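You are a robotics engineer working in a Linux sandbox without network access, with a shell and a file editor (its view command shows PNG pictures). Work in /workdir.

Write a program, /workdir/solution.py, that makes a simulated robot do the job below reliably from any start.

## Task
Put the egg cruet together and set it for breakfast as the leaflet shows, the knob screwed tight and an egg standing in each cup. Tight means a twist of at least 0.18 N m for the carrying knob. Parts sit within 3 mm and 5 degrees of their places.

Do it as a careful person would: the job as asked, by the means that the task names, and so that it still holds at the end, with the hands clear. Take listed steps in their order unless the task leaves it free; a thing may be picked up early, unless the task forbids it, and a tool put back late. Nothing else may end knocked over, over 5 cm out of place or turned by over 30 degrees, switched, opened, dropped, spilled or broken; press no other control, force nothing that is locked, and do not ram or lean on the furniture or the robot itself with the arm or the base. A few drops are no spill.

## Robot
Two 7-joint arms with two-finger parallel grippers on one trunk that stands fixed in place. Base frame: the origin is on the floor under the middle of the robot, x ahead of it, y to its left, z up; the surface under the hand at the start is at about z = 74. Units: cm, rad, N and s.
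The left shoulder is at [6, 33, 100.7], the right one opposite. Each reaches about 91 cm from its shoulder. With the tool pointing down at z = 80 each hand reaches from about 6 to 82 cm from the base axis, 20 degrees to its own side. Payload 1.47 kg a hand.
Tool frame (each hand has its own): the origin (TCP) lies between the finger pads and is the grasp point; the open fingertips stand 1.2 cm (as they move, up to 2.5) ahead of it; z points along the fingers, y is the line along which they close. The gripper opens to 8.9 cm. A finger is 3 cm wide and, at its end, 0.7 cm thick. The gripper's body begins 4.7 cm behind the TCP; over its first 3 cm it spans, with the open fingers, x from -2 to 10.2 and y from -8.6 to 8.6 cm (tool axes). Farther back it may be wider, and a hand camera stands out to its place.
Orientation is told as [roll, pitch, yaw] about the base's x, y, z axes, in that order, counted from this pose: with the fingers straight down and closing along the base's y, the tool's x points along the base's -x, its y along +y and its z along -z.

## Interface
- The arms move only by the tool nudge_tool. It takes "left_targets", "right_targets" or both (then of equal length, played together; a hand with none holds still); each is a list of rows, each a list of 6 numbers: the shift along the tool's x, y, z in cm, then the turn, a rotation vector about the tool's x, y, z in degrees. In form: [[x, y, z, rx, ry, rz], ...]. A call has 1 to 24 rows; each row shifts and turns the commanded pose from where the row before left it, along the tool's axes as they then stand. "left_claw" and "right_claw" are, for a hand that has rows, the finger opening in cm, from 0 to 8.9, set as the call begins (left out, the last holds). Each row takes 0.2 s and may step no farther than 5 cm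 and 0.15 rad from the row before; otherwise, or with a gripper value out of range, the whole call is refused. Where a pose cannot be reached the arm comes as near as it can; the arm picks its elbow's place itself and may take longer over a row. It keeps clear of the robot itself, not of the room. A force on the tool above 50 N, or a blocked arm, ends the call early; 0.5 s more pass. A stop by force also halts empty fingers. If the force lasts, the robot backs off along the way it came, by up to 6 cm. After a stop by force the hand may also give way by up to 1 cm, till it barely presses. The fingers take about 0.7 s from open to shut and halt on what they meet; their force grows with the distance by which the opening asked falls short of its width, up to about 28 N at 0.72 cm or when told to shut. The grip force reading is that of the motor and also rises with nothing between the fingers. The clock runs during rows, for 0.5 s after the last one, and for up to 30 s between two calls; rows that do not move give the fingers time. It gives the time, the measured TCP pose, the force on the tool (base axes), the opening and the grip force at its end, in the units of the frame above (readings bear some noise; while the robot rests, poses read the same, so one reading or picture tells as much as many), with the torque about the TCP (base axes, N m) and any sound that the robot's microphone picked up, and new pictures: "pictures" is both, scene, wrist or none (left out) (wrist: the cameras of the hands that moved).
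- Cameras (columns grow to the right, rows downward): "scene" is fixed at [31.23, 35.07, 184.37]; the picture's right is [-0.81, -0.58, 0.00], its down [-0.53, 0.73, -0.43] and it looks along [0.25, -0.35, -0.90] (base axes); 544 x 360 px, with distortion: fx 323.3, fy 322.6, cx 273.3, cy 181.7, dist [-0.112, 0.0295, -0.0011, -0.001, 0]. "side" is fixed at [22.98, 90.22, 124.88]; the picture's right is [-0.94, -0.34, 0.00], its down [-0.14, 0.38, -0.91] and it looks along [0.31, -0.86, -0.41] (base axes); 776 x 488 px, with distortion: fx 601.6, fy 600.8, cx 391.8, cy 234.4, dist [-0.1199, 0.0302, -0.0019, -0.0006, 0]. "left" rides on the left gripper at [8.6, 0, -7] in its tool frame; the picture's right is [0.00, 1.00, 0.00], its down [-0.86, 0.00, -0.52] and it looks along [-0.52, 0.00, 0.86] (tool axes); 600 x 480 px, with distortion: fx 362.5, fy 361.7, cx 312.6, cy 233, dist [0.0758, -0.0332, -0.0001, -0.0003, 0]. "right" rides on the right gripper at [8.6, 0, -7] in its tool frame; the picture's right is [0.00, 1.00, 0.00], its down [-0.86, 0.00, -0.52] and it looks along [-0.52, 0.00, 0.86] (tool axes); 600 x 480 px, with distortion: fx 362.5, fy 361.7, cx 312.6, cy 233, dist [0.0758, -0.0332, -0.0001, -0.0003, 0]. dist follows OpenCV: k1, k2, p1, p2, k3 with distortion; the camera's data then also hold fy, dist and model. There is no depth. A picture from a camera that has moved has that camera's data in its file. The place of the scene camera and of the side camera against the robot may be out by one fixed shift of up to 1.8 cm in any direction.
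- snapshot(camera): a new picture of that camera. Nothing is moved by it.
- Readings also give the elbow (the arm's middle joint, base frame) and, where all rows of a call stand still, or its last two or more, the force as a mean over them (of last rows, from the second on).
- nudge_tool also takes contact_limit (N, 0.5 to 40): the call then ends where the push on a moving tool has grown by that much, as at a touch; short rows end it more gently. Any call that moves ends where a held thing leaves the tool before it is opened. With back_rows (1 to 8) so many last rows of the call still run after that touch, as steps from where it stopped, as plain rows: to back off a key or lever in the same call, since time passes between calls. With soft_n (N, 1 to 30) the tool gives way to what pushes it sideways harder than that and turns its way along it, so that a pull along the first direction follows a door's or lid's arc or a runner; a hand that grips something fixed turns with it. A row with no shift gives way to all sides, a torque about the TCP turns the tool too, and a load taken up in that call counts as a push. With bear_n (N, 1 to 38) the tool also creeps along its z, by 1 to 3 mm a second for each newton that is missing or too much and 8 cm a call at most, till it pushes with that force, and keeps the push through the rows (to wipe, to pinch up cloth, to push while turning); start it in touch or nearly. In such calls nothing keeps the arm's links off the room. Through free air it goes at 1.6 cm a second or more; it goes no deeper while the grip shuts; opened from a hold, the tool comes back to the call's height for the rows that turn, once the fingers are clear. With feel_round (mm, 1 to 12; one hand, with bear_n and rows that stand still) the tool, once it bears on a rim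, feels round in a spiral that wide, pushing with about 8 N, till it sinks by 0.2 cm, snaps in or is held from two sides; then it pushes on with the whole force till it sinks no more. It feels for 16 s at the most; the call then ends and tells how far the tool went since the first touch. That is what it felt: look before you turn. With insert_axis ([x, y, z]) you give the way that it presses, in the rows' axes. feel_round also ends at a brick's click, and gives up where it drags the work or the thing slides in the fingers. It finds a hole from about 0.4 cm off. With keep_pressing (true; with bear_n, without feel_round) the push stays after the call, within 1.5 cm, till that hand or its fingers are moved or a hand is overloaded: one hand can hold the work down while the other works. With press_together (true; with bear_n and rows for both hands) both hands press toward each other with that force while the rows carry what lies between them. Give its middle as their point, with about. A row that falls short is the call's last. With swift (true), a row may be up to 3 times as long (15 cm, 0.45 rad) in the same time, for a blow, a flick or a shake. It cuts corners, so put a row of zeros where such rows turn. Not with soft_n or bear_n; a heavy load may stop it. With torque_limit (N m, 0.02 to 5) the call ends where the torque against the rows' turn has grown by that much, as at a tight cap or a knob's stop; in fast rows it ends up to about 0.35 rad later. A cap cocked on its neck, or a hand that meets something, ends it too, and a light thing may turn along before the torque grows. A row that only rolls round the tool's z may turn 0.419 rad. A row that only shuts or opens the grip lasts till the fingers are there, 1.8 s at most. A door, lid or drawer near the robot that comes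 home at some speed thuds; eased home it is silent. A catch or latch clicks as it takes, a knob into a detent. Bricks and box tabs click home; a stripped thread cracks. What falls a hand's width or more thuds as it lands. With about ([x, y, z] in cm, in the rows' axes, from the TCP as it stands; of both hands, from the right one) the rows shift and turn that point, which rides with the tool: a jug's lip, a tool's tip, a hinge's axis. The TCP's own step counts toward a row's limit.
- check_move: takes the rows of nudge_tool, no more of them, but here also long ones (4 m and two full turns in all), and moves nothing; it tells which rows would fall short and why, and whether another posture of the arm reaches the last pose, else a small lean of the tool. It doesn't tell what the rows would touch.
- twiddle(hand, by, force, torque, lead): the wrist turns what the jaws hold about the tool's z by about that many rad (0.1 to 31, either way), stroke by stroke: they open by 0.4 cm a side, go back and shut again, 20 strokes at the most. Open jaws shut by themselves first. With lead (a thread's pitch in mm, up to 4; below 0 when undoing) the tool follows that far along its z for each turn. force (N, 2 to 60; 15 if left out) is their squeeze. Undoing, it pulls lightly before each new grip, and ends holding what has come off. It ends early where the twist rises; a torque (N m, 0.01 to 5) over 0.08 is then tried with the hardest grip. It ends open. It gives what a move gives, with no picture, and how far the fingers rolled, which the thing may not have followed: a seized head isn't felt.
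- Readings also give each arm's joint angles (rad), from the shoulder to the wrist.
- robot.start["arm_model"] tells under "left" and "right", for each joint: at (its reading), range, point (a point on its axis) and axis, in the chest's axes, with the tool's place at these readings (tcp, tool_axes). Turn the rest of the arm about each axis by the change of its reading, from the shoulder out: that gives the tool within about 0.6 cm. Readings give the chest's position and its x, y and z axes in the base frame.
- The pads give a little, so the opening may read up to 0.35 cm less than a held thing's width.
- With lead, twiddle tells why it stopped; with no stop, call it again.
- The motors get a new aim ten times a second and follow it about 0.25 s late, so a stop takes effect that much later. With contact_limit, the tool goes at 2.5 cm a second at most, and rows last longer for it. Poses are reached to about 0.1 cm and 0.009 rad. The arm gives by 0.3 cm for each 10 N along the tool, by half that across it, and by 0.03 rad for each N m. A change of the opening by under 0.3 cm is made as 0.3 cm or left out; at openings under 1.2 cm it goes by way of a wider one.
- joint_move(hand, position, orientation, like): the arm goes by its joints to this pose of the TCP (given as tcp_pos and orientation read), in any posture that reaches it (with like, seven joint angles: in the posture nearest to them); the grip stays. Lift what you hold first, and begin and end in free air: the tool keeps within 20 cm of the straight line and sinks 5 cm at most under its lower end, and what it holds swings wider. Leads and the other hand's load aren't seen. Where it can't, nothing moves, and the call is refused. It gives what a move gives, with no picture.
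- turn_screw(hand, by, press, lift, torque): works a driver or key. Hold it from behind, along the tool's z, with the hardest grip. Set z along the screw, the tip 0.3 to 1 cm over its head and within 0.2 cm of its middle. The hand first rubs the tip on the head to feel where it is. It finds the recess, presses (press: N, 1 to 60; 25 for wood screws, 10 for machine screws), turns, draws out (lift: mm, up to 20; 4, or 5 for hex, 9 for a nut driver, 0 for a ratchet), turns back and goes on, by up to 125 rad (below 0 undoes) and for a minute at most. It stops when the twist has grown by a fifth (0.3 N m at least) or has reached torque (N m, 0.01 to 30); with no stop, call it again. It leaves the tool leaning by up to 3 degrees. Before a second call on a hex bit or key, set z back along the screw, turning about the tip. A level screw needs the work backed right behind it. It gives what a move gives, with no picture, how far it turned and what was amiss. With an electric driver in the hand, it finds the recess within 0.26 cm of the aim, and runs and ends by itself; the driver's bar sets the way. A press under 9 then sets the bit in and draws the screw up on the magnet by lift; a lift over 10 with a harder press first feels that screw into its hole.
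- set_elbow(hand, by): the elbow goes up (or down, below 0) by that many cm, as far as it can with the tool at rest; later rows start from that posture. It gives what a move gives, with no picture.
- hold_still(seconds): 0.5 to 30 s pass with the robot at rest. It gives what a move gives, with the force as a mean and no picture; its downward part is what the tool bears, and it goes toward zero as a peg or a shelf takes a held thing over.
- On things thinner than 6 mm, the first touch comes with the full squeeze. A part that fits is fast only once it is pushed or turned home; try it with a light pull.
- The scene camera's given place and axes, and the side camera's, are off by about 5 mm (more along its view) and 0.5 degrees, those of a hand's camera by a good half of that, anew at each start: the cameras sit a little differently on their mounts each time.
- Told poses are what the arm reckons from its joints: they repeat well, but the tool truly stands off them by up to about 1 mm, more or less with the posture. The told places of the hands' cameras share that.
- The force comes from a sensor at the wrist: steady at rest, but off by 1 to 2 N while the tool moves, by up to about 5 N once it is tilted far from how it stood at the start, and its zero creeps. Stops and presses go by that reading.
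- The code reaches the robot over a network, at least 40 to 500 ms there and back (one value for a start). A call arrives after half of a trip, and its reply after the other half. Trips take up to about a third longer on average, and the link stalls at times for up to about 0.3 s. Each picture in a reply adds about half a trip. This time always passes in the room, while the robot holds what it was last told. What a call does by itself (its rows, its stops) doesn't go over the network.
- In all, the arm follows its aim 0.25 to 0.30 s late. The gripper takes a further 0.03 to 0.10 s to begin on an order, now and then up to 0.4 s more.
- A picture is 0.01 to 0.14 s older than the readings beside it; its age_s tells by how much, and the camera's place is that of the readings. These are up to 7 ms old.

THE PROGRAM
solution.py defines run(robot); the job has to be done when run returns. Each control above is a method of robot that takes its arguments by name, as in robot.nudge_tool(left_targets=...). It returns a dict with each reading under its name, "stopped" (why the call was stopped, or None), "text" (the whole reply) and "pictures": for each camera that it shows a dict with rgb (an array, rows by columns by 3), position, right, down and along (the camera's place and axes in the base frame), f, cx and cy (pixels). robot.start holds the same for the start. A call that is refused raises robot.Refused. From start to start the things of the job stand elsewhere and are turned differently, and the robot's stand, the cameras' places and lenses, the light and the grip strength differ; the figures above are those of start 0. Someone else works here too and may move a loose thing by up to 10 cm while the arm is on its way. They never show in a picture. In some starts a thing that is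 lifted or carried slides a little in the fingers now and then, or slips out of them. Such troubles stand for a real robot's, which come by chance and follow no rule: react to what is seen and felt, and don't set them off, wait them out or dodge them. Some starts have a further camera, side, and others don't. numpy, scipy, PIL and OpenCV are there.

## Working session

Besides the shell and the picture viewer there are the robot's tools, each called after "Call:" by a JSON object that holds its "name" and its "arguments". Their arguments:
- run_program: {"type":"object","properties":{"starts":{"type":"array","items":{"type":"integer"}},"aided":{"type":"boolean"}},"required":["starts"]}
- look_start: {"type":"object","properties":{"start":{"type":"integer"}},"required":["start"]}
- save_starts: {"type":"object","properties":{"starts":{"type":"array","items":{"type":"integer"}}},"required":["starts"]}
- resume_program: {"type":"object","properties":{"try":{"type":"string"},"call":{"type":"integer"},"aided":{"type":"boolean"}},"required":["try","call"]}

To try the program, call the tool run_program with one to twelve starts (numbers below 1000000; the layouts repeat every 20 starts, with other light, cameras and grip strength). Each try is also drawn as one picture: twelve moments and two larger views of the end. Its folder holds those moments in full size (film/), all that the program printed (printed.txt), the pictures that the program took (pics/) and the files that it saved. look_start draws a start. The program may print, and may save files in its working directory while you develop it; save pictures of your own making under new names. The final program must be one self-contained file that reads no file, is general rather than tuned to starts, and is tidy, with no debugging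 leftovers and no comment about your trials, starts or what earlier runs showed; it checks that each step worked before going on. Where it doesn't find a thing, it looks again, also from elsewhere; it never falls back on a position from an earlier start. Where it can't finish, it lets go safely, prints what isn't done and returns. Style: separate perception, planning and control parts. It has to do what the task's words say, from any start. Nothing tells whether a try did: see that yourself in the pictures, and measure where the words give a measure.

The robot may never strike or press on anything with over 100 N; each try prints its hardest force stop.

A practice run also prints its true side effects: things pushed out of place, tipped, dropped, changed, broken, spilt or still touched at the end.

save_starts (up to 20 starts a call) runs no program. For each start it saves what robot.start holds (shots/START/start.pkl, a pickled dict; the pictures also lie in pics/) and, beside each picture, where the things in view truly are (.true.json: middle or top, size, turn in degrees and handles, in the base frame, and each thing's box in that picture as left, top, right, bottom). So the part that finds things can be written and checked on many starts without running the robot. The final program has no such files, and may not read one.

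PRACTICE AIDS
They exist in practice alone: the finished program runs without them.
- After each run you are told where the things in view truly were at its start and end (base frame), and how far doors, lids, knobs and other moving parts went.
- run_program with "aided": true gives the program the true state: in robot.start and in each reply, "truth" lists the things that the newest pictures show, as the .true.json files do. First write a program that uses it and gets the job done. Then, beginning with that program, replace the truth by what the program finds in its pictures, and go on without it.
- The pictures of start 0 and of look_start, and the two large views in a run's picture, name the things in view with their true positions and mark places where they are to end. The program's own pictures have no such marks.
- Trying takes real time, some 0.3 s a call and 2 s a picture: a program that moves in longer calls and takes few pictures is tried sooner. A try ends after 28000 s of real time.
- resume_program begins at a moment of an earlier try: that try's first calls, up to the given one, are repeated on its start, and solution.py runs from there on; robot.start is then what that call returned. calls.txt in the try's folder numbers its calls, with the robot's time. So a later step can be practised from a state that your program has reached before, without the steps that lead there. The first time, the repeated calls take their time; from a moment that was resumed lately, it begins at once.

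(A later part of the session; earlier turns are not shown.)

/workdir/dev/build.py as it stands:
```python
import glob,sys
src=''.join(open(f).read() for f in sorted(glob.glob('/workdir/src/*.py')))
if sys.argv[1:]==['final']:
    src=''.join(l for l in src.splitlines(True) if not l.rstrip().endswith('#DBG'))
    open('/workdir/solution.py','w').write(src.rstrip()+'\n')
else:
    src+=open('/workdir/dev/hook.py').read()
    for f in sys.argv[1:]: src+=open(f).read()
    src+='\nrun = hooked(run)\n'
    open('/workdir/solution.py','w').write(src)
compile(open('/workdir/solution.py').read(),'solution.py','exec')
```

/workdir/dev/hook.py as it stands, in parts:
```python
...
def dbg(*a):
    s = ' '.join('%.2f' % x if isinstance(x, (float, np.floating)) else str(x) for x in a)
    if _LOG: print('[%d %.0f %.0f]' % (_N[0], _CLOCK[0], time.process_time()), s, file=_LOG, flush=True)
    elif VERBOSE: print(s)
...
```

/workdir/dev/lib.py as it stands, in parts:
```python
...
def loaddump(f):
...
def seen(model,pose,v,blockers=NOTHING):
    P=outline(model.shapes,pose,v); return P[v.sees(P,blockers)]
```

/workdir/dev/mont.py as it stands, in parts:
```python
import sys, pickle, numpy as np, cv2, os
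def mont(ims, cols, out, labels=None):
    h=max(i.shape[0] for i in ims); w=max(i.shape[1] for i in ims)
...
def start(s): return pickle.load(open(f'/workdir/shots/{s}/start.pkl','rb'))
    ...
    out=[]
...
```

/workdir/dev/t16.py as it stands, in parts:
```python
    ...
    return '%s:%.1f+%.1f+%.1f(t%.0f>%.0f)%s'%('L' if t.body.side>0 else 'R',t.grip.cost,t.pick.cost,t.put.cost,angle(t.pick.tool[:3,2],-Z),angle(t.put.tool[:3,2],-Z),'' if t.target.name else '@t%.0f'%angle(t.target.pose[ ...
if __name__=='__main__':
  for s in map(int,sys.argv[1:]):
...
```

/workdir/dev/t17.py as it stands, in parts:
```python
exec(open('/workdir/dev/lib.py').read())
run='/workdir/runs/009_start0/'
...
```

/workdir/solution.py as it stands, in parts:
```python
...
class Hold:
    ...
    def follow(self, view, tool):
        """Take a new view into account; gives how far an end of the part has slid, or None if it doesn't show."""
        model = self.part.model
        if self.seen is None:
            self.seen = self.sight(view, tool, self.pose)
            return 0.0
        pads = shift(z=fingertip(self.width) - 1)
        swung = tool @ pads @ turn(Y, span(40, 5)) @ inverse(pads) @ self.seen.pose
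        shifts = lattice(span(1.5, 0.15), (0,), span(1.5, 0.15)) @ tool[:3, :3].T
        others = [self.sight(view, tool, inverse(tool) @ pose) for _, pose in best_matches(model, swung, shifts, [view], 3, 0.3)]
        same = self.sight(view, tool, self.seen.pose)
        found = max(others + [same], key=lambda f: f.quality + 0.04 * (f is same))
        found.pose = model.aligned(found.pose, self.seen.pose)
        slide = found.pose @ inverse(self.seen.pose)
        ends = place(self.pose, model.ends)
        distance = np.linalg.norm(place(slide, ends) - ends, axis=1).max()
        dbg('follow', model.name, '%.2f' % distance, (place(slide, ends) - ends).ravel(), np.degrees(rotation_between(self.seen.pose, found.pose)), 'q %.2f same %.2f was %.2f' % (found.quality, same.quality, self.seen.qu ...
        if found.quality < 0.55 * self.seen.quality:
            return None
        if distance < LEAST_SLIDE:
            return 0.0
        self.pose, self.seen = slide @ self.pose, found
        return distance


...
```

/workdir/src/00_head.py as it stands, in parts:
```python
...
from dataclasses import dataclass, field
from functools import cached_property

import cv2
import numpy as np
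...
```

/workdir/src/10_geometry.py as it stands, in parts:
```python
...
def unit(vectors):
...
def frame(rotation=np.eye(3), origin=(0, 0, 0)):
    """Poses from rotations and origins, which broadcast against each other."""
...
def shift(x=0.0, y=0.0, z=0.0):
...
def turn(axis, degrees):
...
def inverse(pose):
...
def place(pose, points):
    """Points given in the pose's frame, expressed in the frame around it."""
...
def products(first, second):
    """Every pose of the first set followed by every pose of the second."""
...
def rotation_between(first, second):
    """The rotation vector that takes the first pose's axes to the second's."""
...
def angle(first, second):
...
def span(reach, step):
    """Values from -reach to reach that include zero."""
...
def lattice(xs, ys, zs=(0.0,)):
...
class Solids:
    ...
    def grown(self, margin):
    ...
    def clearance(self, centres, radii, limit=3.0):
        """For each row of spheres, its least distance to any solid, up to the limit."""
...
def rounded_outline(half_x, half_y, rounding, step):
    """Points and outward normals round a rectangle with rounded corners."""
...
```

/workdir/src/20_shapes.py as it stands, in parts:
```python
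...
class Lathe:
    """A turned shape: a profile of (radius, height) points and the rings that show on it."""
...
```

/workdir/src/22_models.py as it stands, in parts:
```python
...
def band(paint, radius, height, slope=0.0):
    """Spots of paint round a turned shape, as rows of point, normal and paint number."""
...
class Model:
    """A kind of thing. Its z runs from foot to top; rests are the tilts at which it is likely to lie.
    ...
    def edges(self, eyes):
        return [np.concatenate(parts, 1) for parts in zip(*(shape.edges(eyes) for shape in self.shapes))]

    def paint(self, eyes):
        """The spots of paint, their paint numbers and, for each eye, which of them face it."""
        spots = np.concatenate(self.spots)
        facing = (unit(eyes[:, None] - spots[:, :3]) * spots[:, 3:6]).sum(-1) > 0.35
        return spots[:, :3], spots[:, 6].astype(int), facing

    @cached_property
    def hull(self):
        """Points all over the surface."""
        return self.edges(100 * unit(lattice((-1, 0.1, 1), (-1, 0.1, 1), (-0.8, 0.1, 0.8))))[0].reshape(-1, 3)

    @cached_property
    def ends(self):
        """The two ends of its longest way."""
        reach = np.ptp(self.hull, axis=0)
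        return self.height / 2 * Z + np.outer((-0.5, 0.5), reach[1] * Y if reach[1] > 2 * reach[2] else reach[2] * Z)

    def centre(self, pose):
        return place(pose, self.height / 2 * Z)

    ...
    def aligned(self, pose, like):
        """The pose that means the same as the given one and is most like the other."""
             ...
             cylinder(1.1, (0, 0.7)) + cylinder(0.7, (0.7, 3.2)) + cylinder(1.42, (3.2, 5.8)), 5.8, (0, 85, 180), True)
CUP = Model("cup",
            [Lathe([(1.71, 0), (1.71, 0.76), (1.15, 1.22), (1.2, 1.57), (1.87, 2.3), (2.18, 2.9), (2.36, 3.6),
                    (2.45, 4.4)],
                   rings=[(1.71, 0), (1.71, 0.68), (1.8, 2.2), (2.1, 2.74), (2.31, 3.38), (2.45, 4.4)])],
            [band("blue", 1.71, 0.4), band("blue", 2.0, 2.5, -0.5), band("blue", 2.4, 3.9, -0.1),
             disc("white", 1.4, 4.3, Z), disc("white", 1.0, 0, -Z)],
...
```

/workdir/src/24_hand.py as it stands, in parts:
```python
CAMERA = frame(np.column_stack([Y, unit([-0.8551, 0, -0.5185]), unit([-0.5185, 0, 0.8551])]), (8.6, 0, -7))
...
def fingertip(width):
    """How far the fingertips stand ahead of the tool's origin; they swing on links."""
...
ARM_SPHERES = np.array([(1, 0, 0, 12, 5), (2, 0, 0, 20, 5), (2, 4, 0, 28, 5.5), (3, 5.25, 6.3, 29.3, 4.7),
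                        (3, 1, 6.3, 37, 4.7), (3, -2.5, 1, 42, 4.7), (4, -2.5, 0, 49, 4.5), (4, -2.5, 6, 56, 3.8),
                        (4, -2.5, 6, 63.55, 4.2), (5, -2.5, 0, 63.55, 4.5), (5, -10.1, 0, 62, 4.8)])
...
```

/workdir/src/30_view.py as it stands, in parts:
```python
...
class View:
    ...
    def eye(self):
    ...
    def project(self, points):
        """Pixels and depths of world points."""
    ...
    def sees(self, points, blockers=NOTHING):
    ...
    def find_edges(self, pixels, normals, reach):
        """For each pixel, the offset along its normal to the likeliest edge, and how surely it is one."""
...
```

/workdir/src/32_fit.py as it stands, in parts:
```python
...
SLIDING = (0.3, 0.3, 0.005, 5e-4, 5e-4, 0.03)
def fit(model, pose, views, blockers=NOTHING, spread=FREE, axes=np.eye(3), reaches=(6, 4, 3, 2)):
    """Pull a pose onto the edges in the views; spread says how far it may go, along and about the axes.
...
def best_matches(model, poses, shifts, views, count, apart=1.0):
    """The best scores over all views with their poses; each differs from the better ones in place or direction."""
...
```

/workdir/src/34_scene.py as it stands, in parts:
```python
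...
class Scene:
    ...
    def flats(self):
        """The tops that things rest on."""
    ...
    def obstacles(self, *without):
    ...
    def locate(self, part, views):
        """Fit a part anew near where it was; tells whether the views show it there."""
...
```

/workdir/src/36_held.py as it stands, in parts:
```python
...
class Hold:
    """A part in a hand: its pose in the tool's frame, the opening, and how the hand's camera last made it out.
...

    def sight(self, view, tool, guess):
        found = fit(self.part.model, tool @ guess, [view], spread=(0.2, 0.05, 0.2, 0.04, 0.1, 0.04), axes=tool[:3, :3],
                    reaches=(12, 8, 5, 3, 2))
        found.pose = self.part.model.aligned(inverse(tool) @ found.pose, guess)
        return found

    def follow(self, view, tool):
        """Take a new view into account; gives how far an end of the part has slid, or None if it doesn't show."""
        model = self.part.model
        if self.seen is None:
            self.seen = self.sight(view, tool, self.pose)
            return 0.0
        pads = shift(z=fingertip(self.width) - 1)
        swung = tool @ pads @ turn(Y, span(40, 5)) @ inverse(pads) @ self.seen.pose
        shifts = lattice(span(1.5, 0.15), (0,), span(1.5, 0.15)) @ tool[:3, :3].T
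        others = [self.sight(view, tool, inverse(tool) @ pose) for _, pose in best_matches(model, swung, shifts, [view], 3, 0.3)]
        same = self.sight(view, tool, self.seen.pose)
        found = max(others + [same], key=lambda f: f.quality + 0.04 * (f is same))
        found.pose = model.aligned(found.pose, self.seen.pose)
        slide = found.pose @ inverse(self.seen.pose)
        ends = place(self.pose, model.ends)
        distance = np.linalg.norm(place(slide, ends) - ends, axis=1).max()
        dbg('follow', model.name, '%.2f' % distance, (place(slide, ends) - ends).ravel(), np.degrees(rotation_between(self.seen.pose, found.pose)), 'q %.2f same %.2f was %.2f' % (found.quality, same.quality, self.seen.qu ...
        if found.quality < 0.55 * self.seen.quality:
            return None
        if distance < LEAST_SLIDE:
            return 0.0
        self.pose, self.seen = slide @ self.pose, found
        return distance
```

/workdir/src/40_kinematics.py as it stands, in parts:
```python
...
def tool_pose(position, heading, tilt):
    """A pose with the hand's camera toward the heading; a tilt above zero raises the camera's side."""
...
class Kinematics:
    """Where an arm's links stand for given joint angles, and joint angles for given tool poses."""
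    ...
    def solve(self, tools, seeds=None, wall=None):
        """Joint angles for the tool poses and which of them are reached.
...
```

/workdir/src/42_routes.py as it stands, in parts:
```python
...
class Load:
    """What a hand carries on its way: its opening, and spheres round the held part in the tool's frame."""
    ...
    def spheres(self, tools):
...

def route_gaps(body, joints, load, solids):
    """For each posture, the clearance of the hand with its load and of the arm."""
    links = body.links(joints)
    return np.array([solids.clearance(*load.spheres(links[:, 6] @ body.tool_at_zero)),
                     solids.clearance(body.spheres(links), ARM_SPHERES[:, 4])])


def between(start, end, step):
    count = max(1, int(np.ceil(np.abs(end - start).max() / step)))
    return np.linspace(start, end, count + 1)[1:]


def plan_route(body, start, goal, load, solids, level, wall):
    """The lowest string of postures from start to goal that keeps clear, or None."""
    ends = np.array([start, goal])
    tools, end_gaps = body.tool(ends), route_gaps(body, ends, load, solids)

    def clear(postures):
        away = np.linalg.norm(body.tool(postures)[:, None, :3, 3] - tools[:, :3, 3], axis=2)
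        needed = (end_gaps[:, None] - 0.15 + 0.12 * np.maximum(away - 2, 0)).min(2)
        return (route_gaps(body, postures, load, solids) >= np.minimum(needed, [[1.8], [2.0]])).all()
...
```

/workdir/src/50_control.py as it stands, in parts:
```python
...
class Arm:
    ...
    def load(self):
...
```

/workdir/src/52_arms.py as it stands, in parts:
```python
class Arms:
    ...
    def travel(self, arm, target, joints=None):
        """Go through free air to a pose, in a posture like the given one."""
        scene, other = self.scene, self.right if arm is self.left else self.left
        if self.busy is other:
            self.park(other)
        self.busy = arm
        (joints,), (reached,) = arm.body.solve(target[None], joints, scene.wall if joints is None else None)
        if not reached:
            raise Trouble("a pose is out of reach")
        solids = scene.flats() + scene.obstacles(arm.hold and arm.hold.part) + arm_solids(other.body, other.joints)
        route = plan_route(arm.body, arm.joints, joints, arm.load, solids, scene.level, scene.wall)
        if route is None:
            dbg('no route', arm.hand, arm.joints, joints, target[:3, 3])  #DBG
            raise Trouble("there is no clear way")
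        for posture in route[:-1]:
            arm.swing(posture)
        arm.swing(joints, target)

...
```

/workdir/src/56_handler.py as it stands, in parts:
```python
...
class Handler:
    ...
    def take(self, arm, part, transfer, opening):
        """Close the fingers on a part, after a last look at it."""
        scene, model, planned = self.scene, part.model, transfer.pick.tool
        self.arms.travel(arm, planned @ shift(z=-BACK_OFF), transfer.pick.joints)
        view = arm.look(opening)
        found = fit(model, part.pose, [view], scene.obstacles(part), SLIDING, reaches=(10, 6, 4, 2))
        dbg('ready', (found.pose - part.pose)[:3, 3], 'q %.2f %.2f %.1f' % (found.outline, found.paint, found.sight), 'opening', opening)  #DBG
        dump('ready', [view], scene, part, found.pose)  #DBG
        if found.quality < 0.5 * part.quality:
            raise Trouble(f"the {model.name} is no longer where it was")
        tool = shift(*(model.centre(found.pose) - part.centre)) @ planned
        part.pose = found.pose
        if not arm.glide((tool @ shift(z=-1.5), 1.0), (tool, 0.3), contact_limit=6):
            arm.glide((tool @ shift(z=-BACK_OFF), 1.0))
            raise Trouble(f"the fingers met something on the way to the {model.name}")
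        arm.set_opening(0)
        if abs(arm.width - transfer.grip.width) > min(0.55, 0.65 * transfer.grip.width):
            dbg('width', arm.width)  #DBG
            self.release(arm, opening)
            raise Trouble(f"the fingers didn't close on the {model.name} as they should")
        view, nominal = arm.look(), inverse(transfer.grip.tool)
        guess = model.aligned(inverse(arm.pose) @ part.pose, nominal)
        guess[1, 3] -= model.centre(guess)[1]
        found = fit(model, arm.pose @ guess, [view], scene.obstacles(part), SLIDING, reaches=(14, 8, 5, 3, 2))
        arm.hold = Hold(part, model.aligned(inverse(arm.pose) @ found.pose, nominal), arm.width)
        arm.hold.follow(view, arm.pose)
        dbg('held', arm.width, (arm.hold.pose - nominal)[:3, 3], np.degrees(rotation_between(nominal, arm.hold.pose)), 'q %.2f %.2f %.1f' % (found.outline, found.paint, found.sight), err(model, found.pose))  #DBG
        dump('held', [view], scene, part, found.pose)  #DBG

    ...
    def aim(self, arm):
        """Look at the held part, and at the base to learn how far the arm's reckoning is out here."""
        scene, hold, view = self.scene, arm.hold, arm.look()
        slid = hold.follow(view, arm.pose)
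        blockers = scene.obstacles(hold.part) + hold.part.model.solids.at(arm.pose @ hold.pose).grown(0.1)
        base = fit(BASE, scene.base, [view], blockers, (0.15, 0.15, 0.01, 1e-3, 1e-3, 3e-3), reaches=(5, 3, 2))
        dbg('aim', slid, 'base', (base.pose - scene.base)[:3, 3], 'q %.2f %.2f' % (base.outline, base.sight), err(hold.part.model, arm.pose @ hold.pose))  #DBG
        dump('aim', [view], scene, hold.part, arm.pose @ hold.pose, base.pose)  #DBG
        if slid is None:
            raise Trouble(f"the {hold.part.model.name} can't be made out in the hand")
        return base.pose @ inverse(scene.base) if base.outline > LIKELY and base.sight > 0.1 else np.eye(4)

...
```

```bash
cd /workdir; mkdir -p bak; cp -r src bak/src_c4a; cat > dev/lg <<'E'
#!/bin/bash
# lg RUN [pattern]
f=$(ls -d /workdir/runs/$1* | head -1)/log.txt
grep -E "${2:-.}" $f | grep -v "] found\|] confirm" | sed -e 's/nudge_tool stopped in row//; s/(left hand)//; s/(right hand)//; s/it sank and bears again, or is held from two sides/sank/; s/tool went since the first touch//; s/truth tilt/tt/; s/  */ /g; s/\[ /[/g; s/ \]/]/g' | cut -c1-${W:-210}
E
chmod +x dev/lg; dev/lg 013 | tail -n +5 | head -120
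```

```text
[79 145 23] locate column [42.55 23.15 76.48] t0 h137 q 0.80 0.86 2.0 ERR [0.05 -0.35 0.08] tt 0
[79 145 23] deviation column [29.56 0.03 0.03] [-20.9 20.85 -1.68]
[79 145 24] plan column ['L:0.0+0.2+0.1(t0>0)']
[83 154 25] ready [0.05 0.15 0.] q 0.61 1.00 1.0 opening 4.80
[86 159 25] held 2.40 [-0.01 -0.02 0.03] [0.09 -0.08 -0.] q 0.55 1.00 0.9 ERR [0.13 -0.15 0.08] tt 0
[90 166 25] follow column 0.03 [-0. 0. -0.02 0.02 0.01 -0.02] [0.1 -0.24 0.] q 0.63 same 0.63 was 0.58 bias [0.06 0.01 -0.11] [-0.1 -0.43 -0.]
[90 166 25] aim 0.00 base [0.01 0.01 -0.] q 0.96 1.00 ERR [0.12 -0.24 0.06] tt 0
[93 176 25] >> 14 : touch | 
[93 176 25] lowered [0.06 -0.06 0.04] [0.1 -0.1 0.4] 2.40
[102 190 25] locate column [63.44 2.3 78.15] t0 h-26 q 0.73 1.00 1.8 ERR [0.04 -0.2 0.05] tt 0
[102 190 25] deviation column [0. 0.04 0.04] [0. 0. -0.]
[108 200 26] locate spoon bar [76.38 33.82 75.32] t0 h151 q 0.82 1.00 2.0 ERR [0.08 -0.28 -0.08] tt 0
[108 200 26] deviation spoon bar [34.56 0.02 1.51] [12.94 31.52 -5.78]
[108 200 26] plan spoon bar ['L:0.0+2.4+1.1(t0>0)']
[110 203 26] ready [-0.03 0.04 0.] q 0.85 1.00 1.0 opening 5.00
[113 209 26] held 2.56 [0.03 -0.02 0.03] [-0.16 -0.29 0.23] q 0.58 1.00 0.8 ERR [0.13 -0.2 -0.08] tt 0
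[118 218 26] follow spoon bar 0.04 [-0.01 0.01 -0.03 -0.01 0.03 -0.01] [-0.14 0.07 -0.11] q 0.58 same 0.58 was 0.85 bias [0.02 0.02 -0.12] [-0.16 -0.15 -0.15]
[118 218 26] aim 0.00 base [0. -0. 0.] q 0.97 0.53 ERR [0. -0.21 -0.11] tt 0
[120 225 26] >> 24 : touch | 
[120 225 26] lowered [0.02 0.04 -0.1] [0.1 0.1 0.4] 2.56
[128 236 27] locate spoon bar [63.46 2.34 81.1] t0 h-179 q 0.74 1.00 2.0 ERR [0.06 -0.16 -0.] tt 0
[128 236 27] deviation spoon bar [0.04 0.01 0.16] [0.02 0.04 -0.]
[136 249 27] locate knob [73.96 18.1 76.35] t83 h156 q 0.49 1.00 2.0 
[136 249 27] deviation knob [20.66 83.34 83.34] [10.52 15.8 -8.15]
[136 249 29] plan knob ['L:0.5+1.1+0.3(t53>30)@t0', 'L:0.0+0.0+0.0(t0>0)']
[141 259 30] ready [0.02 0.03 -0.] q 0.50 1.00 1.0 opening 5.20
[144 264 30] held 2.83 [0. 0.02 0.02] [0.64 -0.16 -0.37] q 0.43 1.00 0.9 
[150 274 30] follow knob 0.16 [-0.04 0. 0.06 -0.08 -0.11 0.08] [-0.92 0.41 0.56] q 0.66 same 0.66 was 0.55 bias [-0.12 -0. 0.31] [0.14 1.05 -0.06]
[150 274 30] aim 0.16 base [0. 0. 0.] q 0.00 0.00 
[152 278 30] >> 10 : touch | 
[152 278 30] lowered [-0.05 0.09 -0.06] [0.7 1.1 1.8] 2.83
[159 288 30] locate knob [46.95 14.24 76.69] t1 h49 q 0.62 1.00 2.0 
[159 288 30] deviation knob [21.81 0.65 0.65] [-16.49 11.94 -7.82]
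[159 288 31] plan knob ['L:0.0+0.0+0.0(t1>0)']
[162 294 31] ready [-0.01 0.08 -0.] q 0.59 1.00 1.0 opening 5.20
[165 299 31] held 2.83 [-0.08 -0.02 0.01] [-0.06 -0. 0.] q 0.55 1.00 0.9 
[168 305 31] follow knob 0.01 [-0. 0. -0. 0.01 0. -0.] [-0.04 -0.08 -0.] q 0.66 same 0.66 was 0.58 bias [-0.03 -0.02 0.01] [0.43 -0.45 0.]
[168 305 31] aim 0.00 base [0.04 0. -0.] q 0.91 0.73 
[170 309 31] >> 12 : touch | 
[170 309 31] lowered [-0.03 0.03 0.66] [0. 0. -0.1] 2.83
[171 316 31] >> 2 : sank | the left : [-0.05, 0.02, -0.37]
[171 316 31] felt [-0.09 0.08 0.34] [-0.2 0.1 0.8]
[172 367 31] >> twiddle None | fingers rolled: 14.992 | strokes: 6
[172 367 31] twiddled [63.51 2.28 87.75] [0.6 0. 0.1] [-0.01 0.08 0.] 4.15
[173 427 31] >> twiddle None | fingers rolled: 14.992 | strokes: 6
[173 427 31] twiddled [63.42 2.25 87.66] [0.4 0. 0.1] [-0.02 0.04 0.] 4.20
[174 471 31] >> twiddle the twist at the wrist rose to the torque asked for | fingers rolled: 7.557 | strokes: 5
[174 471 31] twiddled [63.48 2.26 87.52] [0.3 0.2 -0.2] [-0.05 0.04 -0.01] 4.20
[182 483 32] locate knob [63.45 2.31 84.38] t1 h-160 q 0.59 0.97 2.0 
[182 483 32] deviation knob [0.12 1.08 1.08] [0.01 0. -0.12]
[186 491 34] locate cup [56.7 19.35 77.02] t0 h56 q 0.64 0.88 2.0 ERR [0. -0.15 -0.08] tt 0
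[186 491 34] deviation cup 1 [23.61 0.04 0.04] [-11.43 20.66 -0.29]
[186 491 35] plan cup 1 ['R:0.9+0.7+3.0(t15>15)']
[192 502 35] ready [0.11 -0.12 -0.] q 0.69 0.83 1.0 opening 7.30
[195 508 35] held 4.84 [-0.05 0.02 0.07] [-0.36 0.1 0.1] q 0.61 0.50 1.0 ERR [0.14 -0.28 -0.08] tt 0
[200 517 36] follow cup 3.55 [-3.16 0.03 -1.63 0.02 -0.09 -1.29] [-1.49 -42.65 -0.89] q 0.23 same 0.15 was 0.37 bias [-0.09 -0.05 0.24] [2. 0.96 -0.55]
[200 517 36] aim 3.55 base [0.03 0.03 0.] q 0.92 0.19 ERR [1.19 -0.93 1.75] tt 0
[200 517 36] way down [48.44 15.8 76.23] t0 h0 0.67
[204 524 36] follow cup 3.54 [3.11 -0.01 1.69 0.01 -0.01 1.33] [0.02 41.56 0.15] q 0.56 same 0.28 was 0.23 bias [-0.23 -0.05 0.11] [1.87 0.94 0.94]
[204 524 36] aim 3.54 base [0. 0. 0.] q 0.00 0.00 ERR [0. -0.35 -0.29] tt 43
[204 524 36] way down [48.44 15.8 76.23] t0 h0 0.32
[208 531 36] follow cup 0.16 [0.08 0.02 -0.11 -0.13 -0.09 -0.04] [-1.35 2.83 0.37] q 0.42 same 0.42 was 0.56 bias [-0.09 -0.05 0.23] [2.02 0.94 -0.54]
[208 531 36] aim 0.16 base [0. 0. 0.] q 0.00 0.00 ERR [-0.12 -0.17 -0.15] tt 2
[210 535 36] >> 10 : touch | 
[210 535 36] lowered [0.07 -0.04 -0.03] [0.3 0. 0.6] 4.84
[217 545 37] locate cup [48.65 15.72 76.23] t0 h44 q 0.68 0.79 2.0 ERR [0.05 -0.28 0.03] tt 0
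[217 545 37] deviation cup 1 [25.91 0.04 0.04] [-19.49 17.03 -1.08]
[217 545 37] plan cup 1 ['R:0.4+0.0+2.0(t0>0)']
[219 548 37] ready [0.02 -0.01 -0.] q 0.71 0.98 1.0 opening 7.30
[222 555 38] held 4.84 [-0.04 -0.02 0.01] [0.04 -0.12 -0.] q 0.54 0.57 0.9 ERR [-0.02 -0.25 0.02] tt 0
[223 557 38] no route right [0.84 0.73 0.02 1.34 -0.01 1.07 0.1] [0.47 0.96 -0. 0.9 -0. 1.28 0.74] [68.16 -1.33 85.94]
[223 557 38] TROUBLE there is no clear way
[223 557 38] way down [48.44 15.8 76.23] t0 h0 0.01
[225 560 38] follow cup 0.04 [-0.03 -0. 0.03 -0.01 -0.02 0.03] [-0.21 -0.21 0.01] q 0.49 same 0.49 was 0.46 bias [-0.07 0.02 0.18] [-1.1 2.06 -0.]
[225 560 38] aim 0.00 base [-0.03 -0.04 0.] q 0.98 0.06 ERR [-0.02 -0.31 0.04] tt 0
[227 564 38] >> 11 : touch | 
[227 564 38] lowered [0.02 0.08 -0.02] [0.2 -0.1 0.2] 4.84
[230 571 39] LOOK AGAIN
[291 669 40] gone []
[295 677 43] locate cup [48.51 15.95 76.23] t0 h-1 q 0.61 0.74 2.0 ERR [0.01 -0.15 0.03] tt 0
[295 677 43] deviation cup 1 [26.15 0.06 0.06] [-19.62 17.26 -1.08]
[295 677 44] plan cup 1 ['R:0.4+0.0+2.0(t0>0)']
[299 685 44] ready [-0. -0.08 -0.] q 0.73 0.97 1.0 opening 7.30
[302 691 44] held 4.80 [-0.05 0.02 0.01] [0.07 -0.11 -0.] q 0.59 0.59 0.9 ERR [-0.04 -0.25 0.02] tt 0
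[303 694 44] no route right [0.84 0.73 0.02 1.33 -0.02 1.08 0.1] [0.47 0.97 -0. 0.89 -0. 1.28 0.74] [68.18 -1.3 85.95]
[303 694 44] TROUBLE there is no clear way
[303 694 45] way down [48.44 15.8 76.23] t0 h0 0.01
[305 697 45] follow cup 0.12 [-0.04 -0.03 0.03 -0.03 0.12 0.03] [1.84 -0.19 -0.09] q 0.49 same 0.49 was 0.48 bias [-0.07 0.02 0.16] [-1.69 3.02 0.]
[305 697 45] aim 0.00 base [-0.02 -0.05 0.] q 0.99 0.06 ERR [-0.03 -0.28 -0.01] tt 1
[307 701 45] >> 11 : touch | 
[307 701 45] lowered [0.03 0.03 -0.] [0.5 0. 0.2] 4.80
[310 707 45] LOOK AGAIN
[371 810 46] gone []
[375 817 48] locate cup [48.48 15.88 76.23] t0 h10 q 0.61 0.75 2.0 ERR [-0.02 -0.22 0.03] tt 0
[375 817 48] deviation cup 1 [26.14 0.06 0.06] [-19.66 17.19 -1.08]
[375 817 49] plan cup 1 ['R:0.4+0.0+2.0(t0>0)']
[379 824 49] ready [0.02 -0.1 -0.] q 0.74 0.91 1.0 opening 7.30
[382 831 49] held 4.88 [-0.02 -0.01 -0.06] [0.04 -0.01 -0.] q 0.54 0.69 0.9 ERR [-0.06 -0.29 0.02] tt 0
[383 834 50] no route right [0.84 0.73 0.02 1.34 -0.02 1.07 -0.09] [0.47 0.97 -0. 0.9 -0. 1.28 0.74] [68.14 -1.32 85.87]
[383 834 50] TROUBLE there is no clear way
[383 834 50] way down [48.44 15.8 76.23] t0 h0 0.01
[385 836 50] follow cup 0.05 [0.01 0. -0.01 -0.04 -0.01 -0.01] [-0.16 0.72 -0.01] q 0.50 same 0.50 was 0.50 bias [-0.1 0.01 0.22] [-1.18 2.03 0.]
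[385 836 50] aim 0.00 base [-0. -0.05 0.] q 0.98 0.06 ERR [-0.01 -0.31 -0.02] tt 0
[387 840 50] >> 10 : touch | 
[387 840 50] lowered [0.03 0.07 0.04] [0.2 -0.3 0.4] 4.88
[390 846 50] LOOK AGAIN
[451 945 52] gone []
[455 953 54] locate cup [48.48 15.92 76.23] t0 h-0 q 0.58 0.72 2.0 ERR [0.08 -0.18 0.03] tt 0
[455 953 54] deviation cup 1 [26.16 0.05 0.05] [-19.66 17.23 -1.08]
[455 953 55] plan cup 1 ['R:0.4+0.0+2.0(t0>0)']
[459 964 55] ready [-0.04 -0.13 -0.] q 0.75 0.96 1.0 opening 7.30
[462 969 55] held 4.88 [-0.02 0. -0.] [-0.29 0.17 0.] q 0.53 0.61 0.9 ERR [-0.01 -0.29 0.02] tt 0
[463 972 56] no route right [0.84 0.73 0.03 1.33 -0.02 1.08 0.08] [0.47 0.96 0. 0.9 0. 1.28 0.73] [68.16 -1.34 85.93]
[463 972 56] TROUBLE there is no clear way
[467 978 56] end
```

```bash
cd /workdir/dev; python vd.py 013 440 195 200 204 208 222 225
```

```text
(no output)
```

View /workdir/tmp/a.png

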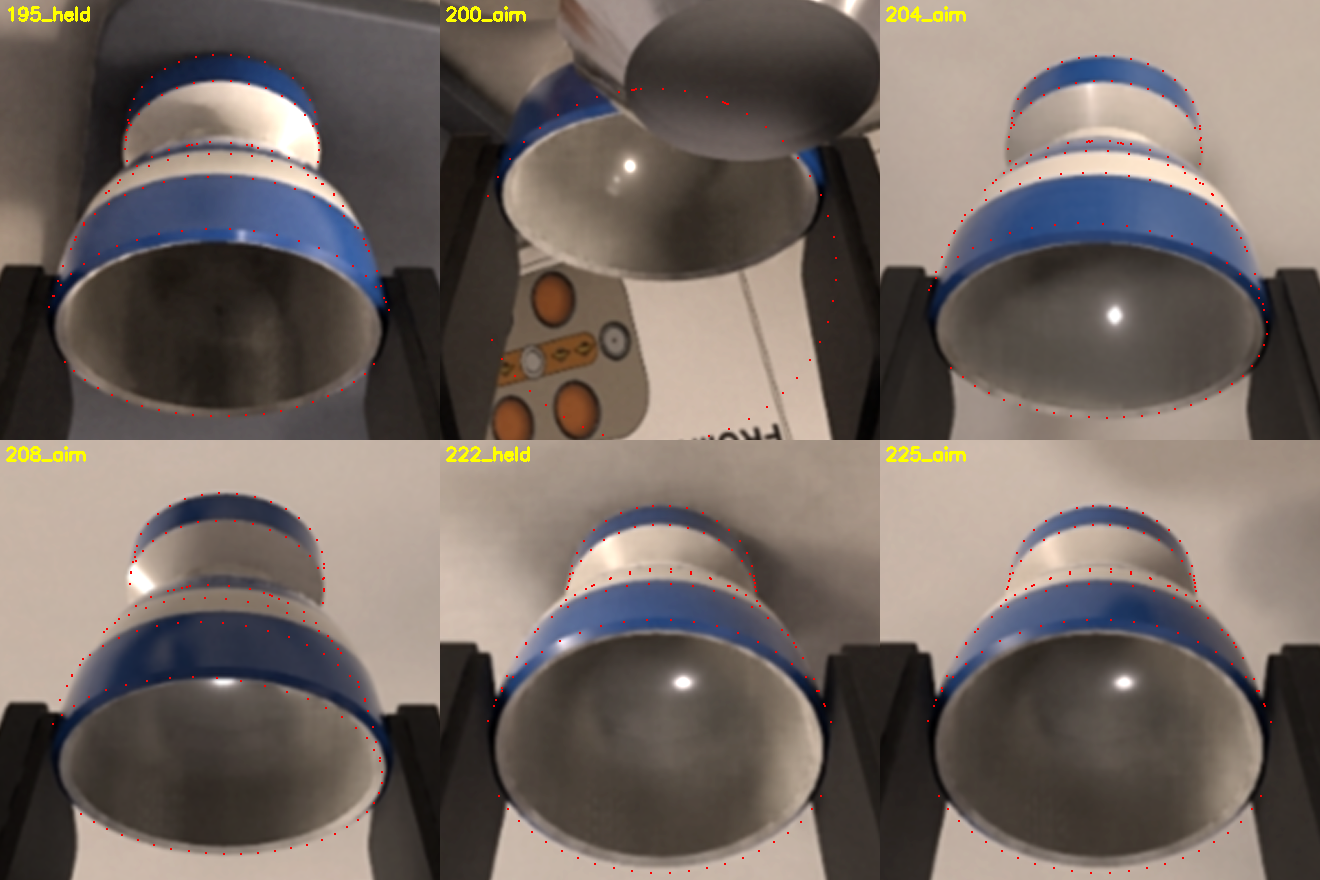

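```bash
cd /workdir/dev; cat > t18.py <<'E'
exec(open('/workdir/dev/lib.py').read())
VERBOSE=False
# joint fit of lathe rings / profile over dumps where the part stands square
def refine(profile, rings, obs, fixz=(), iters=6, name='cup', proto=CUP, fixr=()):
    profile=np.array(profile,float); rings=np.array(rings,float)
    for it in range(iters):
        m=Model(name,[Lathe(profile,rings=[tuple(r) for r in rings],step=0.2)],proto.spots,proto.solids,proto.height,proto.rests,True)
        L=m.shapes[0]; ns=2*len(L.samples)
        owner=np.concatenate([[k]*len(rounded_outline(r,r,r,0.2)[0]) for k,(r,z) in enumerate(rings)])
        A=[np.zeros((2,2)) for _ in rings]; b=[np.zeros(2) for _ in rings]; sur=[[] for _ in rings]
        P=np.zeros((len(profile),)*2); pb=np.zeros(len(profile)); qs=[]
        for o in obs:
            f=fit(m,o['pose'],o['views'],o['bl'],SLIDING,reaches=(5,3,2)); o['pose']=pose=f.pose; qs.append(f.outline)
            for v in o['views']:
                pts,tan,ok=(a[0] for a in m.edges(place(inverse(pose),v.eye)[None]))
                W=place(pose,pts); T=tan@pose[:3,:3].T; ok=ok&v.sees(W,o['bl'])
                px,d=v.project(W); al=v.project(W+.01*T)[0]-px; n=unit(al[:,::-1]*[1,-1])
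                off,s=v.find_edges(px,n,4 if it<3 else 2)
                rad=unit(pts*[1,1,0])@pose[:3,:3].T
                Jr=((v.project(W+.01*rad)[0]-px)*n).sum(1)*100; Jz=((v.project(W+.01*pose[:3,2])[0]-px)*n).sum(1)*100
                w=s*ok/(1+(off/1.5)**2)
                for k in range(len(rings)):
                    i=ns+np.flatnonzero(owner==k); J=np.c_[Jr[i],Jz[i]]; A[k]+=J.T@(J*w[i,None]); b[k]+=J.T@(w[i]*off[i]); sur[k]+=list((s*np.exp(-.5*(off/1.1)**2))[i][ok[i]])
                H=np.array([np.interp(pts[:ns,2],profile[:,1]+1e-6*np.arange(len(profile)),e) for e in np.eye(len(profile))]).T*Jr[:ns,None]
                P+=H.T@(H*w[:ns,None]); pb+=H.T@(w[:ns]*off[:ns])
        for k in range(len(rings)):
            rings[k]+=np.linalg.solve(A[k]+np.diag([1e9 if k in fixr else 3000,1e9 if k in fixz else 3000]),b[k])
        profile[:,0]+=np.linalg.solve(P+3000*np.eye(len(profile)),pb)
        print(it,'q %.3f'%np.mean(qs))
    print('profile',profile.round(2).tolist()); print('rings',rings.round(2).tolist()); print('sure',[(round(np.mean(s),2),len(s)) for s in sur]); print(np.diag(P).round(0))
    return m
def gather(pattern,name):
    obs=[]
    for f in sorted(glob.glob(pattern)):
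        d=pickle.load(open(f,'rb'))
        if not d['part'] or d['part'][0]!=name or 'aim' in f: continue
        views,sc,part,d=loaddump(f); pose=d['pose']
        if pose is None: sc.parts.append(part); sc.locate(part,views); pose=part.pose; sc.parts.remove(part)
        if angle(pose[:3,2],Z)<1: obs+=[dict(views=views,pose=pose,bl=sc.obstacles(),f=f)]
    return obs
if __name__=='__main__':
    obs=gather('/workdir/runs/01[13]*/d*.pkl','cup'); print(len(obs))
    refine([(1.71, 0), (1.71, 0.76), (1.15, 1.22), (1.2, 1.57), (1.87, 2.3), (2.15, 2.9), (2.33, 3.6),(2.42, 4.4)],[(1.71, 0), (1.71, 0.68), (1.8, 2.2), (2.1, 2.74), (2.31, 3.38), (2.28, 4.38),(2.42,4.4)],obs,fixz=(0,))
E
python t18.py
```

```text
16
0 q 0.683
1 q 0.703
2 q 0.691
3 q 0.682
4 q 0.705
5 q 0.750
profile [[1.51, 0.0], [1.71, 0.76], [1.15, 1.22], [1.15, 1.57], [1.89, 2.3], [2.18, 2.9], [2.29, 3.6], [2.41, 4.4]]
rings [[1.65, 0.0], [1.71, 0.76], [1.86, 2.31], [2.08, 2.67], [2.28, 3.32], [2.29, 4.47], [2.3, 4.47]]
sure [(np.float64(0.57), 548), (np.float64(0.82), 560), (np.float64(0.52), 201), (np.float64(0.55), 418), (np.float64(0.79), 687), (np.float64(0.78), 1584), (np.float64(0.74), 1584)]
[12845. 17649.     0.     0.  6966. 26782. 39833. 22136.]
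```

```bash
cd /workdir; python - <<'E'
p='/workdir/src/22_models.py'; s=open(p).read()
i=s.index('CUP = Model("cup"'); j=s.index('            [band("blue", 1.71, 0.4)')
s=s[:i]+'''CUP = Model("cup",
            [Lathe([(1.65, 0), (1.71, 0.76), (1.15, 1.22), (1.15, 1.57), (1.89, 2.3), (2.18, 2.9), (2.3, 3.6),
                    (2.42, 4.42)],
                   rings=[(1.65, 0), (1.71, 0.76), (1.86, 2.31), (2.08, 2.67), (2.28, 3.32), (2.29, 4.46)])],
'''+s[j:]
open(p,'w').write(s)
p='/workdir/src/42_routes.py'; s=open(p).read()
i=s.index('def plan_route(')
s=s[:i]+'''class Route:
    """The search for a way between two postures. Near its ends it may be as close to things as they are."""

    def __init__(self, body, start, goal, load, solids):
        self.body, self.load, self.solids = body, load, solids
        self.ends = np.array([start, goal])
        self.tools, self.end_gaps = body.tool(self.ends), self.gaps(self.ends)

    def gaps(self, postures):
        """For each posture, the clearance of the hand with its load and of the arm."""
        links = self.body.links(postures)
        return np.array([self.solids.clearance(*self.load.spheres(links[:, 6] @ self.body.tool_at_zero)),
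                         self.solids.clearance(self.body.spheres(links), ARM_SPHERES[:, 4])])

    def free(self, postures):
        away = np.linalg.norm(self.body.tool(postures)[:, None, :3, 3] - self.tools[:, :3, 3], axis=2)
        needed = (self.end_gaps[:, None] - 0.15 + 0.12 * np.maximum(away - 2, 0)).min(2)
        return (self.gaps(postures) >= np.minimum(needed, [[1.8], [2.0]])).all(0)

    def clear(self, first, second):
        return all(self.free(between(first, second, step)).all() for step in (0.15, 0.02))

    def exits(self, end, height, count=3):
        """The nearest postures that can be got to from an end and have the tool at that height."""
        joints, tool = self.ends[end], self.tools[end]
        leans = turn(unit(np.cross(Z, self.body.shoulder - tool[:3, 3])), (0, 12, 25)) @ frame(tool[:3, :3])
        spots = lattice(span(8, 4), span(8, 4)) + (*tool[:2, 3], height)
        postures, reached = self.body.solve(products(frame(origin=spots), leans), joints)
        costs = np.repeat(np.linalg.norm(spots - tool[:3, 3], axis=1), len(leans)) + 8 * np.abs(postures - joints).max(1)
        ranked = [postures[k] for k in costs.argsort() if reached[k]]
        return list(islice((posture for posture in ranked if self.clear(joints, posture)), count))

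    def options(self, level, wall):
        """Strings of postures to go by, the lowest and shortest first."""
        yield []
        exits = [[]], [[]]
        for rise in (0.5, 4, 8, 13, 19):
            exits = [[[]] + [[posture] for posture in self.exits(end, self.tools[:, 2, 3].max() + rise)] for end in (0, 1)]
            yield from sorted((first + last for first in exits[0] for last in exits[1] if first or last), key=len)
        hubs = tool_pose([(x, self.body.side * y, level + 32) for x, y in ((42, 22), (42, 8), (50, 22))], 0, 0)
        for hub in self.body.solve(hubs, wall=wall)[0]:
            yield from (first + [np.append(hub[:6], spin)] + last
                        for spin in self.ends[:, 6] for first in exits[0] for last in exits[1])

    def find(self, level, wall):
        """The postures to pass through after the start, or None."""
        for option in self.options(level, wall):
            legs = list(zip([self.ends[0]] + option, option + [self.ends[1]]))
            if all(self.clear(*leg) for leg in sorted(legs, key=lambda leg: -np.abs(leg[1] - leg[0]).max())):
                return np.concatenate([between(*leg, 1.2) for leg in legs])
        return None


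'''
i=s.index('def route_gaps('); j=s.index('def between(')
s=s[:i]+s[j:]
open(p,'w').write(s)
p='/workdir/src/00_head.py'; s=open(p).read()
s=s.replace("from functools import cached_property\n","from functools import cached_property\nfrom itertools import islice\n")
open(p,'w').write(s)
p='/workdir/src/52_arms.py'; s=open(p).read()
s=s.replace("plan_route(arm.body, arm.joints, joints, arm.load, solids, scene.level, scene.wall)","Route(arm.body, arm.joints, joints, arm.load, solids).find(scene.level, scene.wall)")
open(p,'w').write(s)
p='/workdir/src/36_held.py'; s=open(p).read()
s=s.replace('''    def sight(self, view, tool, guess):
        found = fit(self.part.model, tool @ guess, [view], spread=(0.2, 0.05, 0.2, 0.04, 0.1, 0.04), axes=tool[:3, :3],
                    reaches=(12, 8, 5, 3, 2))''','''    def sight(self, view, tool, blockers, guess):
        found = fit(self.part.model, tool @ guess, [view], blockers, (0.2, 0.05, 0.2, 0.04, 0.1, 0.04), tool[:3, :3],
                    reaches=(8, 5, 3, 2))''')
s=s.replace("def follow(self, view, tool):","def follow(self, view, tool, blockers):").replace("self.sight(view, tool, ","self.sight(view, tool, blockers, ")
open(p,'w').write(s)
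p='/workdir/src/56_handler.py'; s=open(p).read()
s=s.replace("arm.hold.follow(view, arm.pose)","arm.hold.follow(view, arm.pose, scene.obstacles(part))").replace("slid = hold.follow(view, arm.pose)","slid = hold.follow(view, arm.pose, scene.obstacles(hold.part).grown(0.2))")
open(p,'w').write(s)
E
cd dev; cat > t19.py <<'E'
exec(open('/workdir/dev/lib.py').read())
views,sc,part,d=loaddump(glob.glob('/workdir/runs/013*/d222*')[0])
st=start(0); body=Kinematics(st,'right')
tool=views[0].told@inverse(CAMERA)
load=Load(4.84,place(inverse(tool)@d['pose'],CUP.hull[::19]))
t=time.time()
r=Route(body,np.array([0.84,0.73,0.02,1.34,-0.01,1.07,0.1]),np.array([0.47,0.96,0,0.9,0,1.28,0.74]),load,sc.flats()+sc.obstacles())
print(r.end_gaps, r.tools[:,:3,3]); w=r.find(sc.level,sc.wall); print(time.time()-t); print(w); print(body.tool(w)[:,:3,3],angle(body.tool(w)[:,:3,2],-Z))
for n in (195,222):
    views,sc,part,d=loaddump(glob.glob(f'/workdir/runs/013*/d{n}*')[0]); tool=views[0].told@inverse(CAMERA)
    pose=fit(CUP,d['pose'],views,spread=SLIDING).pose
    h=Hold(part,inverse(tool)@pose,4.84); h.follow(views[0],tool,sc.obstacles())
    for m in {195:(200,204,208),222:(225,)}[n]:
        views,sc,part,d=loaddump(glob.glob(f'/workdir/runs/013*/d{m}*')[0]); tool=views[0].told@inverse(CAMERA)
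        h.follow(views[0],tool,sc.obstacles().grown(.2))
E
python t19.py
```

```text
[[3.    1.464]
 [3.    3.   ]] [[48.553 16.001 84.767]
 [68.143 -1.403 86.184]]
0.33748674392700195
[[ 0.878  0.589  0.023  1.359 -0.02   0.983  0.146]
 [ 0.443  0.856  0.001  0.914  0.005  1.16   0.712]
 [ 0.47   0.96   0.     0.9    0.     1.28   0.74 ]]
[[48.553 20.001 94.184]
 [72.143 -1.403 94.184]
 [68.143 -1.403 86.184]] [12.105 12.096  0.096]
follow cup 0.18 [-0.04   0.007 -0.141  0.069 -0.018 -0.169] [-0.311 -1.454  0.103] q 0.42 same 0.42 was 0.45 bias [ 0.032 -0.001  0.083] [-0.056  1.359  0.006]
follow cup 0.12 [ 0.086 -0.008 -0.082  0.073  0.019 -0.079] [ 0.326  0.175 -0.09 ] q 0.74 same 0.74 was 0.42 bias [ 0.03  -0.     0.084] [-0.059  1.359 -0.003]
follow cup 0.10 [ 0.068 -0.009 -0.065  0.068  0.016 -0.065] [ 0.314  0.002 -0.084] q 0.64 same 0.64 was 0.42 bias [ 0.03  -0.     0.084] [-0.059  1.359 -0.003]
follow cup 0.01 [ 0.008  0.01  -0.007  0.006  0.001 -0.007] [-0.11  0.03 -0.  ] q 0.61 same 0.61 was 0.54 bias [-0.001  0.002 -0.005] [-0.02  -0.066 -0.   ]
```

```bash
cd /workdir; cat > src/36_held.py <<'E'
FIRM, GRIPPED = (1e-3,) * 3 + (1e-4,) * 3, (0.2, 0.05, 0.2, 0.04, 0.1, 0.04)


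@dataclass
class Hold:
    """A part in a hand: its pose in the tool's frame, the opening, and how the hand's camera last made it out.

    The camera's fit has errors of its own, but they stay the same, so a change in it tells a slide.
    """
    part: Part
    pose: np.ndarray
    width: float
    seen: Fit = None

    def follow(self, view, tool, blockers):
        """Take a new view into account; tells whether the part could be made out in it."""
        model = self.part.model

        def sight(guess, spread=GRIPPED):
            found = fit(model, guess, [view], blockers, spread, tool[:3, :3], reaches=(8, 5, 3, 2))
            found.pose = model.aligned(inverse(tool) @ found.pose, self.pose)
            return found

        if self.seen is None:
            self.seen = sight(tool @ self.pose)
            return True
        pads = shift(z=fingertip(self.width) - 1)
        swung = tool @ pads @ turn(Y, span(40, 5)) @ inverse(pads) @ self.seen.pose
        shifts = lattice(span(1.5, 0.15), (0,), span(1.5, 0.15)) @ tool[:3, :3].T
        guesses = [tool @ self.seen.pose] + [pose for _, pose in best_matches(model, swung, shifts, [view], 3, 0.3)]
        fits, still = [sight(guess) for guess in guesses], sight(guesses[0], FIRM)
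        found = max(fits, key=lambda f: f.quality + 0.04 * (f is fits[0]))
        slide = found.pose @ inverse(self.seen.pose)
        ends = place(self.pose, model.ends)  #DBG
        dbg('follow', model.name, (place(slide, ends) - ends).ravel(), np.degrees(rotation_between(self.seen.pose, found.pose)), 'q %.2f still %.2f was %.2f' % (found.quality, still.quality, self.seen.quality), 'SLID' * int(still.quality < 0.8 * found.quality))  #DBG
        if found.quality < 0.55 * min(self.seen.quality, 0.6):
            return False
        if still.quality < 0.8 * found.quality:
            self.pose, self.seen = slide @ self.pose, found
        return True


E
python - <<'E'
p='/workdir/src/56_handler.py'; s=open(p).read()
s=s.replace("slid = hold.follow(","shows = hold.follow(").replace("dbg('aim', slid, 'base'","dbg('aim', 'base'").replace("if slid is None:","if not shows:")
open(p,'w').write(s)
p='/workdir/src/22_models.py'; s=open(p).read()
i=s.index("    @cached_property\n    def ends"); j=s.index("    def centre(self, pose)")
s=s[:i]+s[j:]
open(p,'w').write(s)
p='/workdir/src/36_held.py'; s=open(p).read()
s=s.replace("place(self.pose, model.ends)","place(self.pose, [0 * Z, model.height * Z])")
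open(p,'w').write(s)
E
cd dev; python t19.py | tail -4; python build.py
```

```text
follow cup [-0.04   0.007 -0.141  0.069 -0.018 -0.169] [-0.312 -1.454  0.099] q 0.42 still 0.23 was 0.45 SLID
follow cup [ 0.087 -0.007 -0.082  0.074  0.018 -0.079] [ 0.324  0.174 -0.085] q 0.74 still 0.65 was 0.42 
follow cup [ 0.068 -0.009 -0.065  0.068  0.016 -0.065] [ 0.318 -0.001 -0.081] q 0.64 still 0.57 was 0.42 
follow cup [ 0.008  0.01  -0.007  0.006  0.002 -0.007] [-0.11  0.03 -0.  ] q 0.61 still 0.60 was 0.54 
```

Call:
{"name": "run_program", "arguments": {"starts": [0], "aided": true}}

```text
start 0: the program ran to its end; ended at 1224 s after 596 calls; force stops 0; side effects: none; picture: runs/014_start0/film.png
truly, at the start (base frame, cm): wooden column middle [42.5, 23.5, 76.4], turned 20.0 degrees; spoon bar middle [76.3, 34.1, 75.4], turned -91.0 degrees; egg cup middle [60.5, 43.8, 77.1], turned 67.0 degrees; boiled egg middle [51.4, -15.0, 76.8], turned 69.0 degrees; egg cup middle [66.2, 29.8, 77.1], turned 142.0 degrees; boiled egg middle [48.1, -34.1, 76.8], turned 81.0 degrees; egg cup middle [67.4, 39.3, 77.1], turned -91.0 degrees; boiled egg middle [65.9, -16.0, 77.9], turned -90.0 degrees; egg cup middle [56.7, 19.5, 77.1], turned 77.0 degrees; boiled egg middle [74.2, -44.5, 76.2], turned 63.0 degrees; egg spoon middle [74.4, -14.5, 80.7], turned -90.0 degrees; egg spoon middle [74.4, -19.0, 80.7], turned -90.0 degrees; egg spoon middle [74.4, -23.5, 80.7], turned -90.0 degrees; egg spoon middle [74.4, -28.0, 80.7], turned -90.0 degrees; salt pot middle [68.1, -34.3, 77.7], turned -20.0 degrees; pepper pot middle [62.3, -23.5, 77.7], turned 13.0 degrees
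truly, at the end (base frame, cm): wooden column middle [63.4, 2.6, 78.1], turned 37.0 degrees; spoon bar middle [63.4, 2.5, 81.1], turned 90.0 degrees; egg cup middle [68.2, 6.2, 77.1], turned 75.0 degrees; boiled egg middle [68.1, -1.1, 79.7], turned -90.0 degrees; egg cup middle [58.7, 6.2, 77.1], turned 126.0 degrees; boiled egg middle [48.1, -34.1, 76.8], turned 81.0 degrees; egg cup middle [58.7, -1.0, 77.1], turned -89.0 degrees; boiled egg middle [65.9, -16.0, 77.9], turned -90.0 degrees; egg cup middle [68.1, -1.1, 77.1], turned -37.0 degrees; boiled egg middle [74.2, -44.5, 76.2], turned 63.0 degrees; egg spoon middle [74.4, -14.5, 80.7], turned -90.0 degrees; egg spoon middle [74.4, -19.0, 80.7], turned -90.0 degrees; egg spoon middle [74.4, -23.5, 80.7], turned -90.0 degrees; egg spoon middle [74.4, -28.0, 80.7], turned -90.0 degrees; salt pot middle [68.1, -34.3, 77.7], turned -20.0 degrees; pepper pot middle [62.3, -23.5, 77.7], turned 13.0 degrees
not done: ['cup 1', 'egg 1', 'egg 2', 'egg 3', 'egg 4', 'salt pot', 'pepper pot', 'spoon 1', 'spoon 2', 'spoon 3', 'spoon 4']
```

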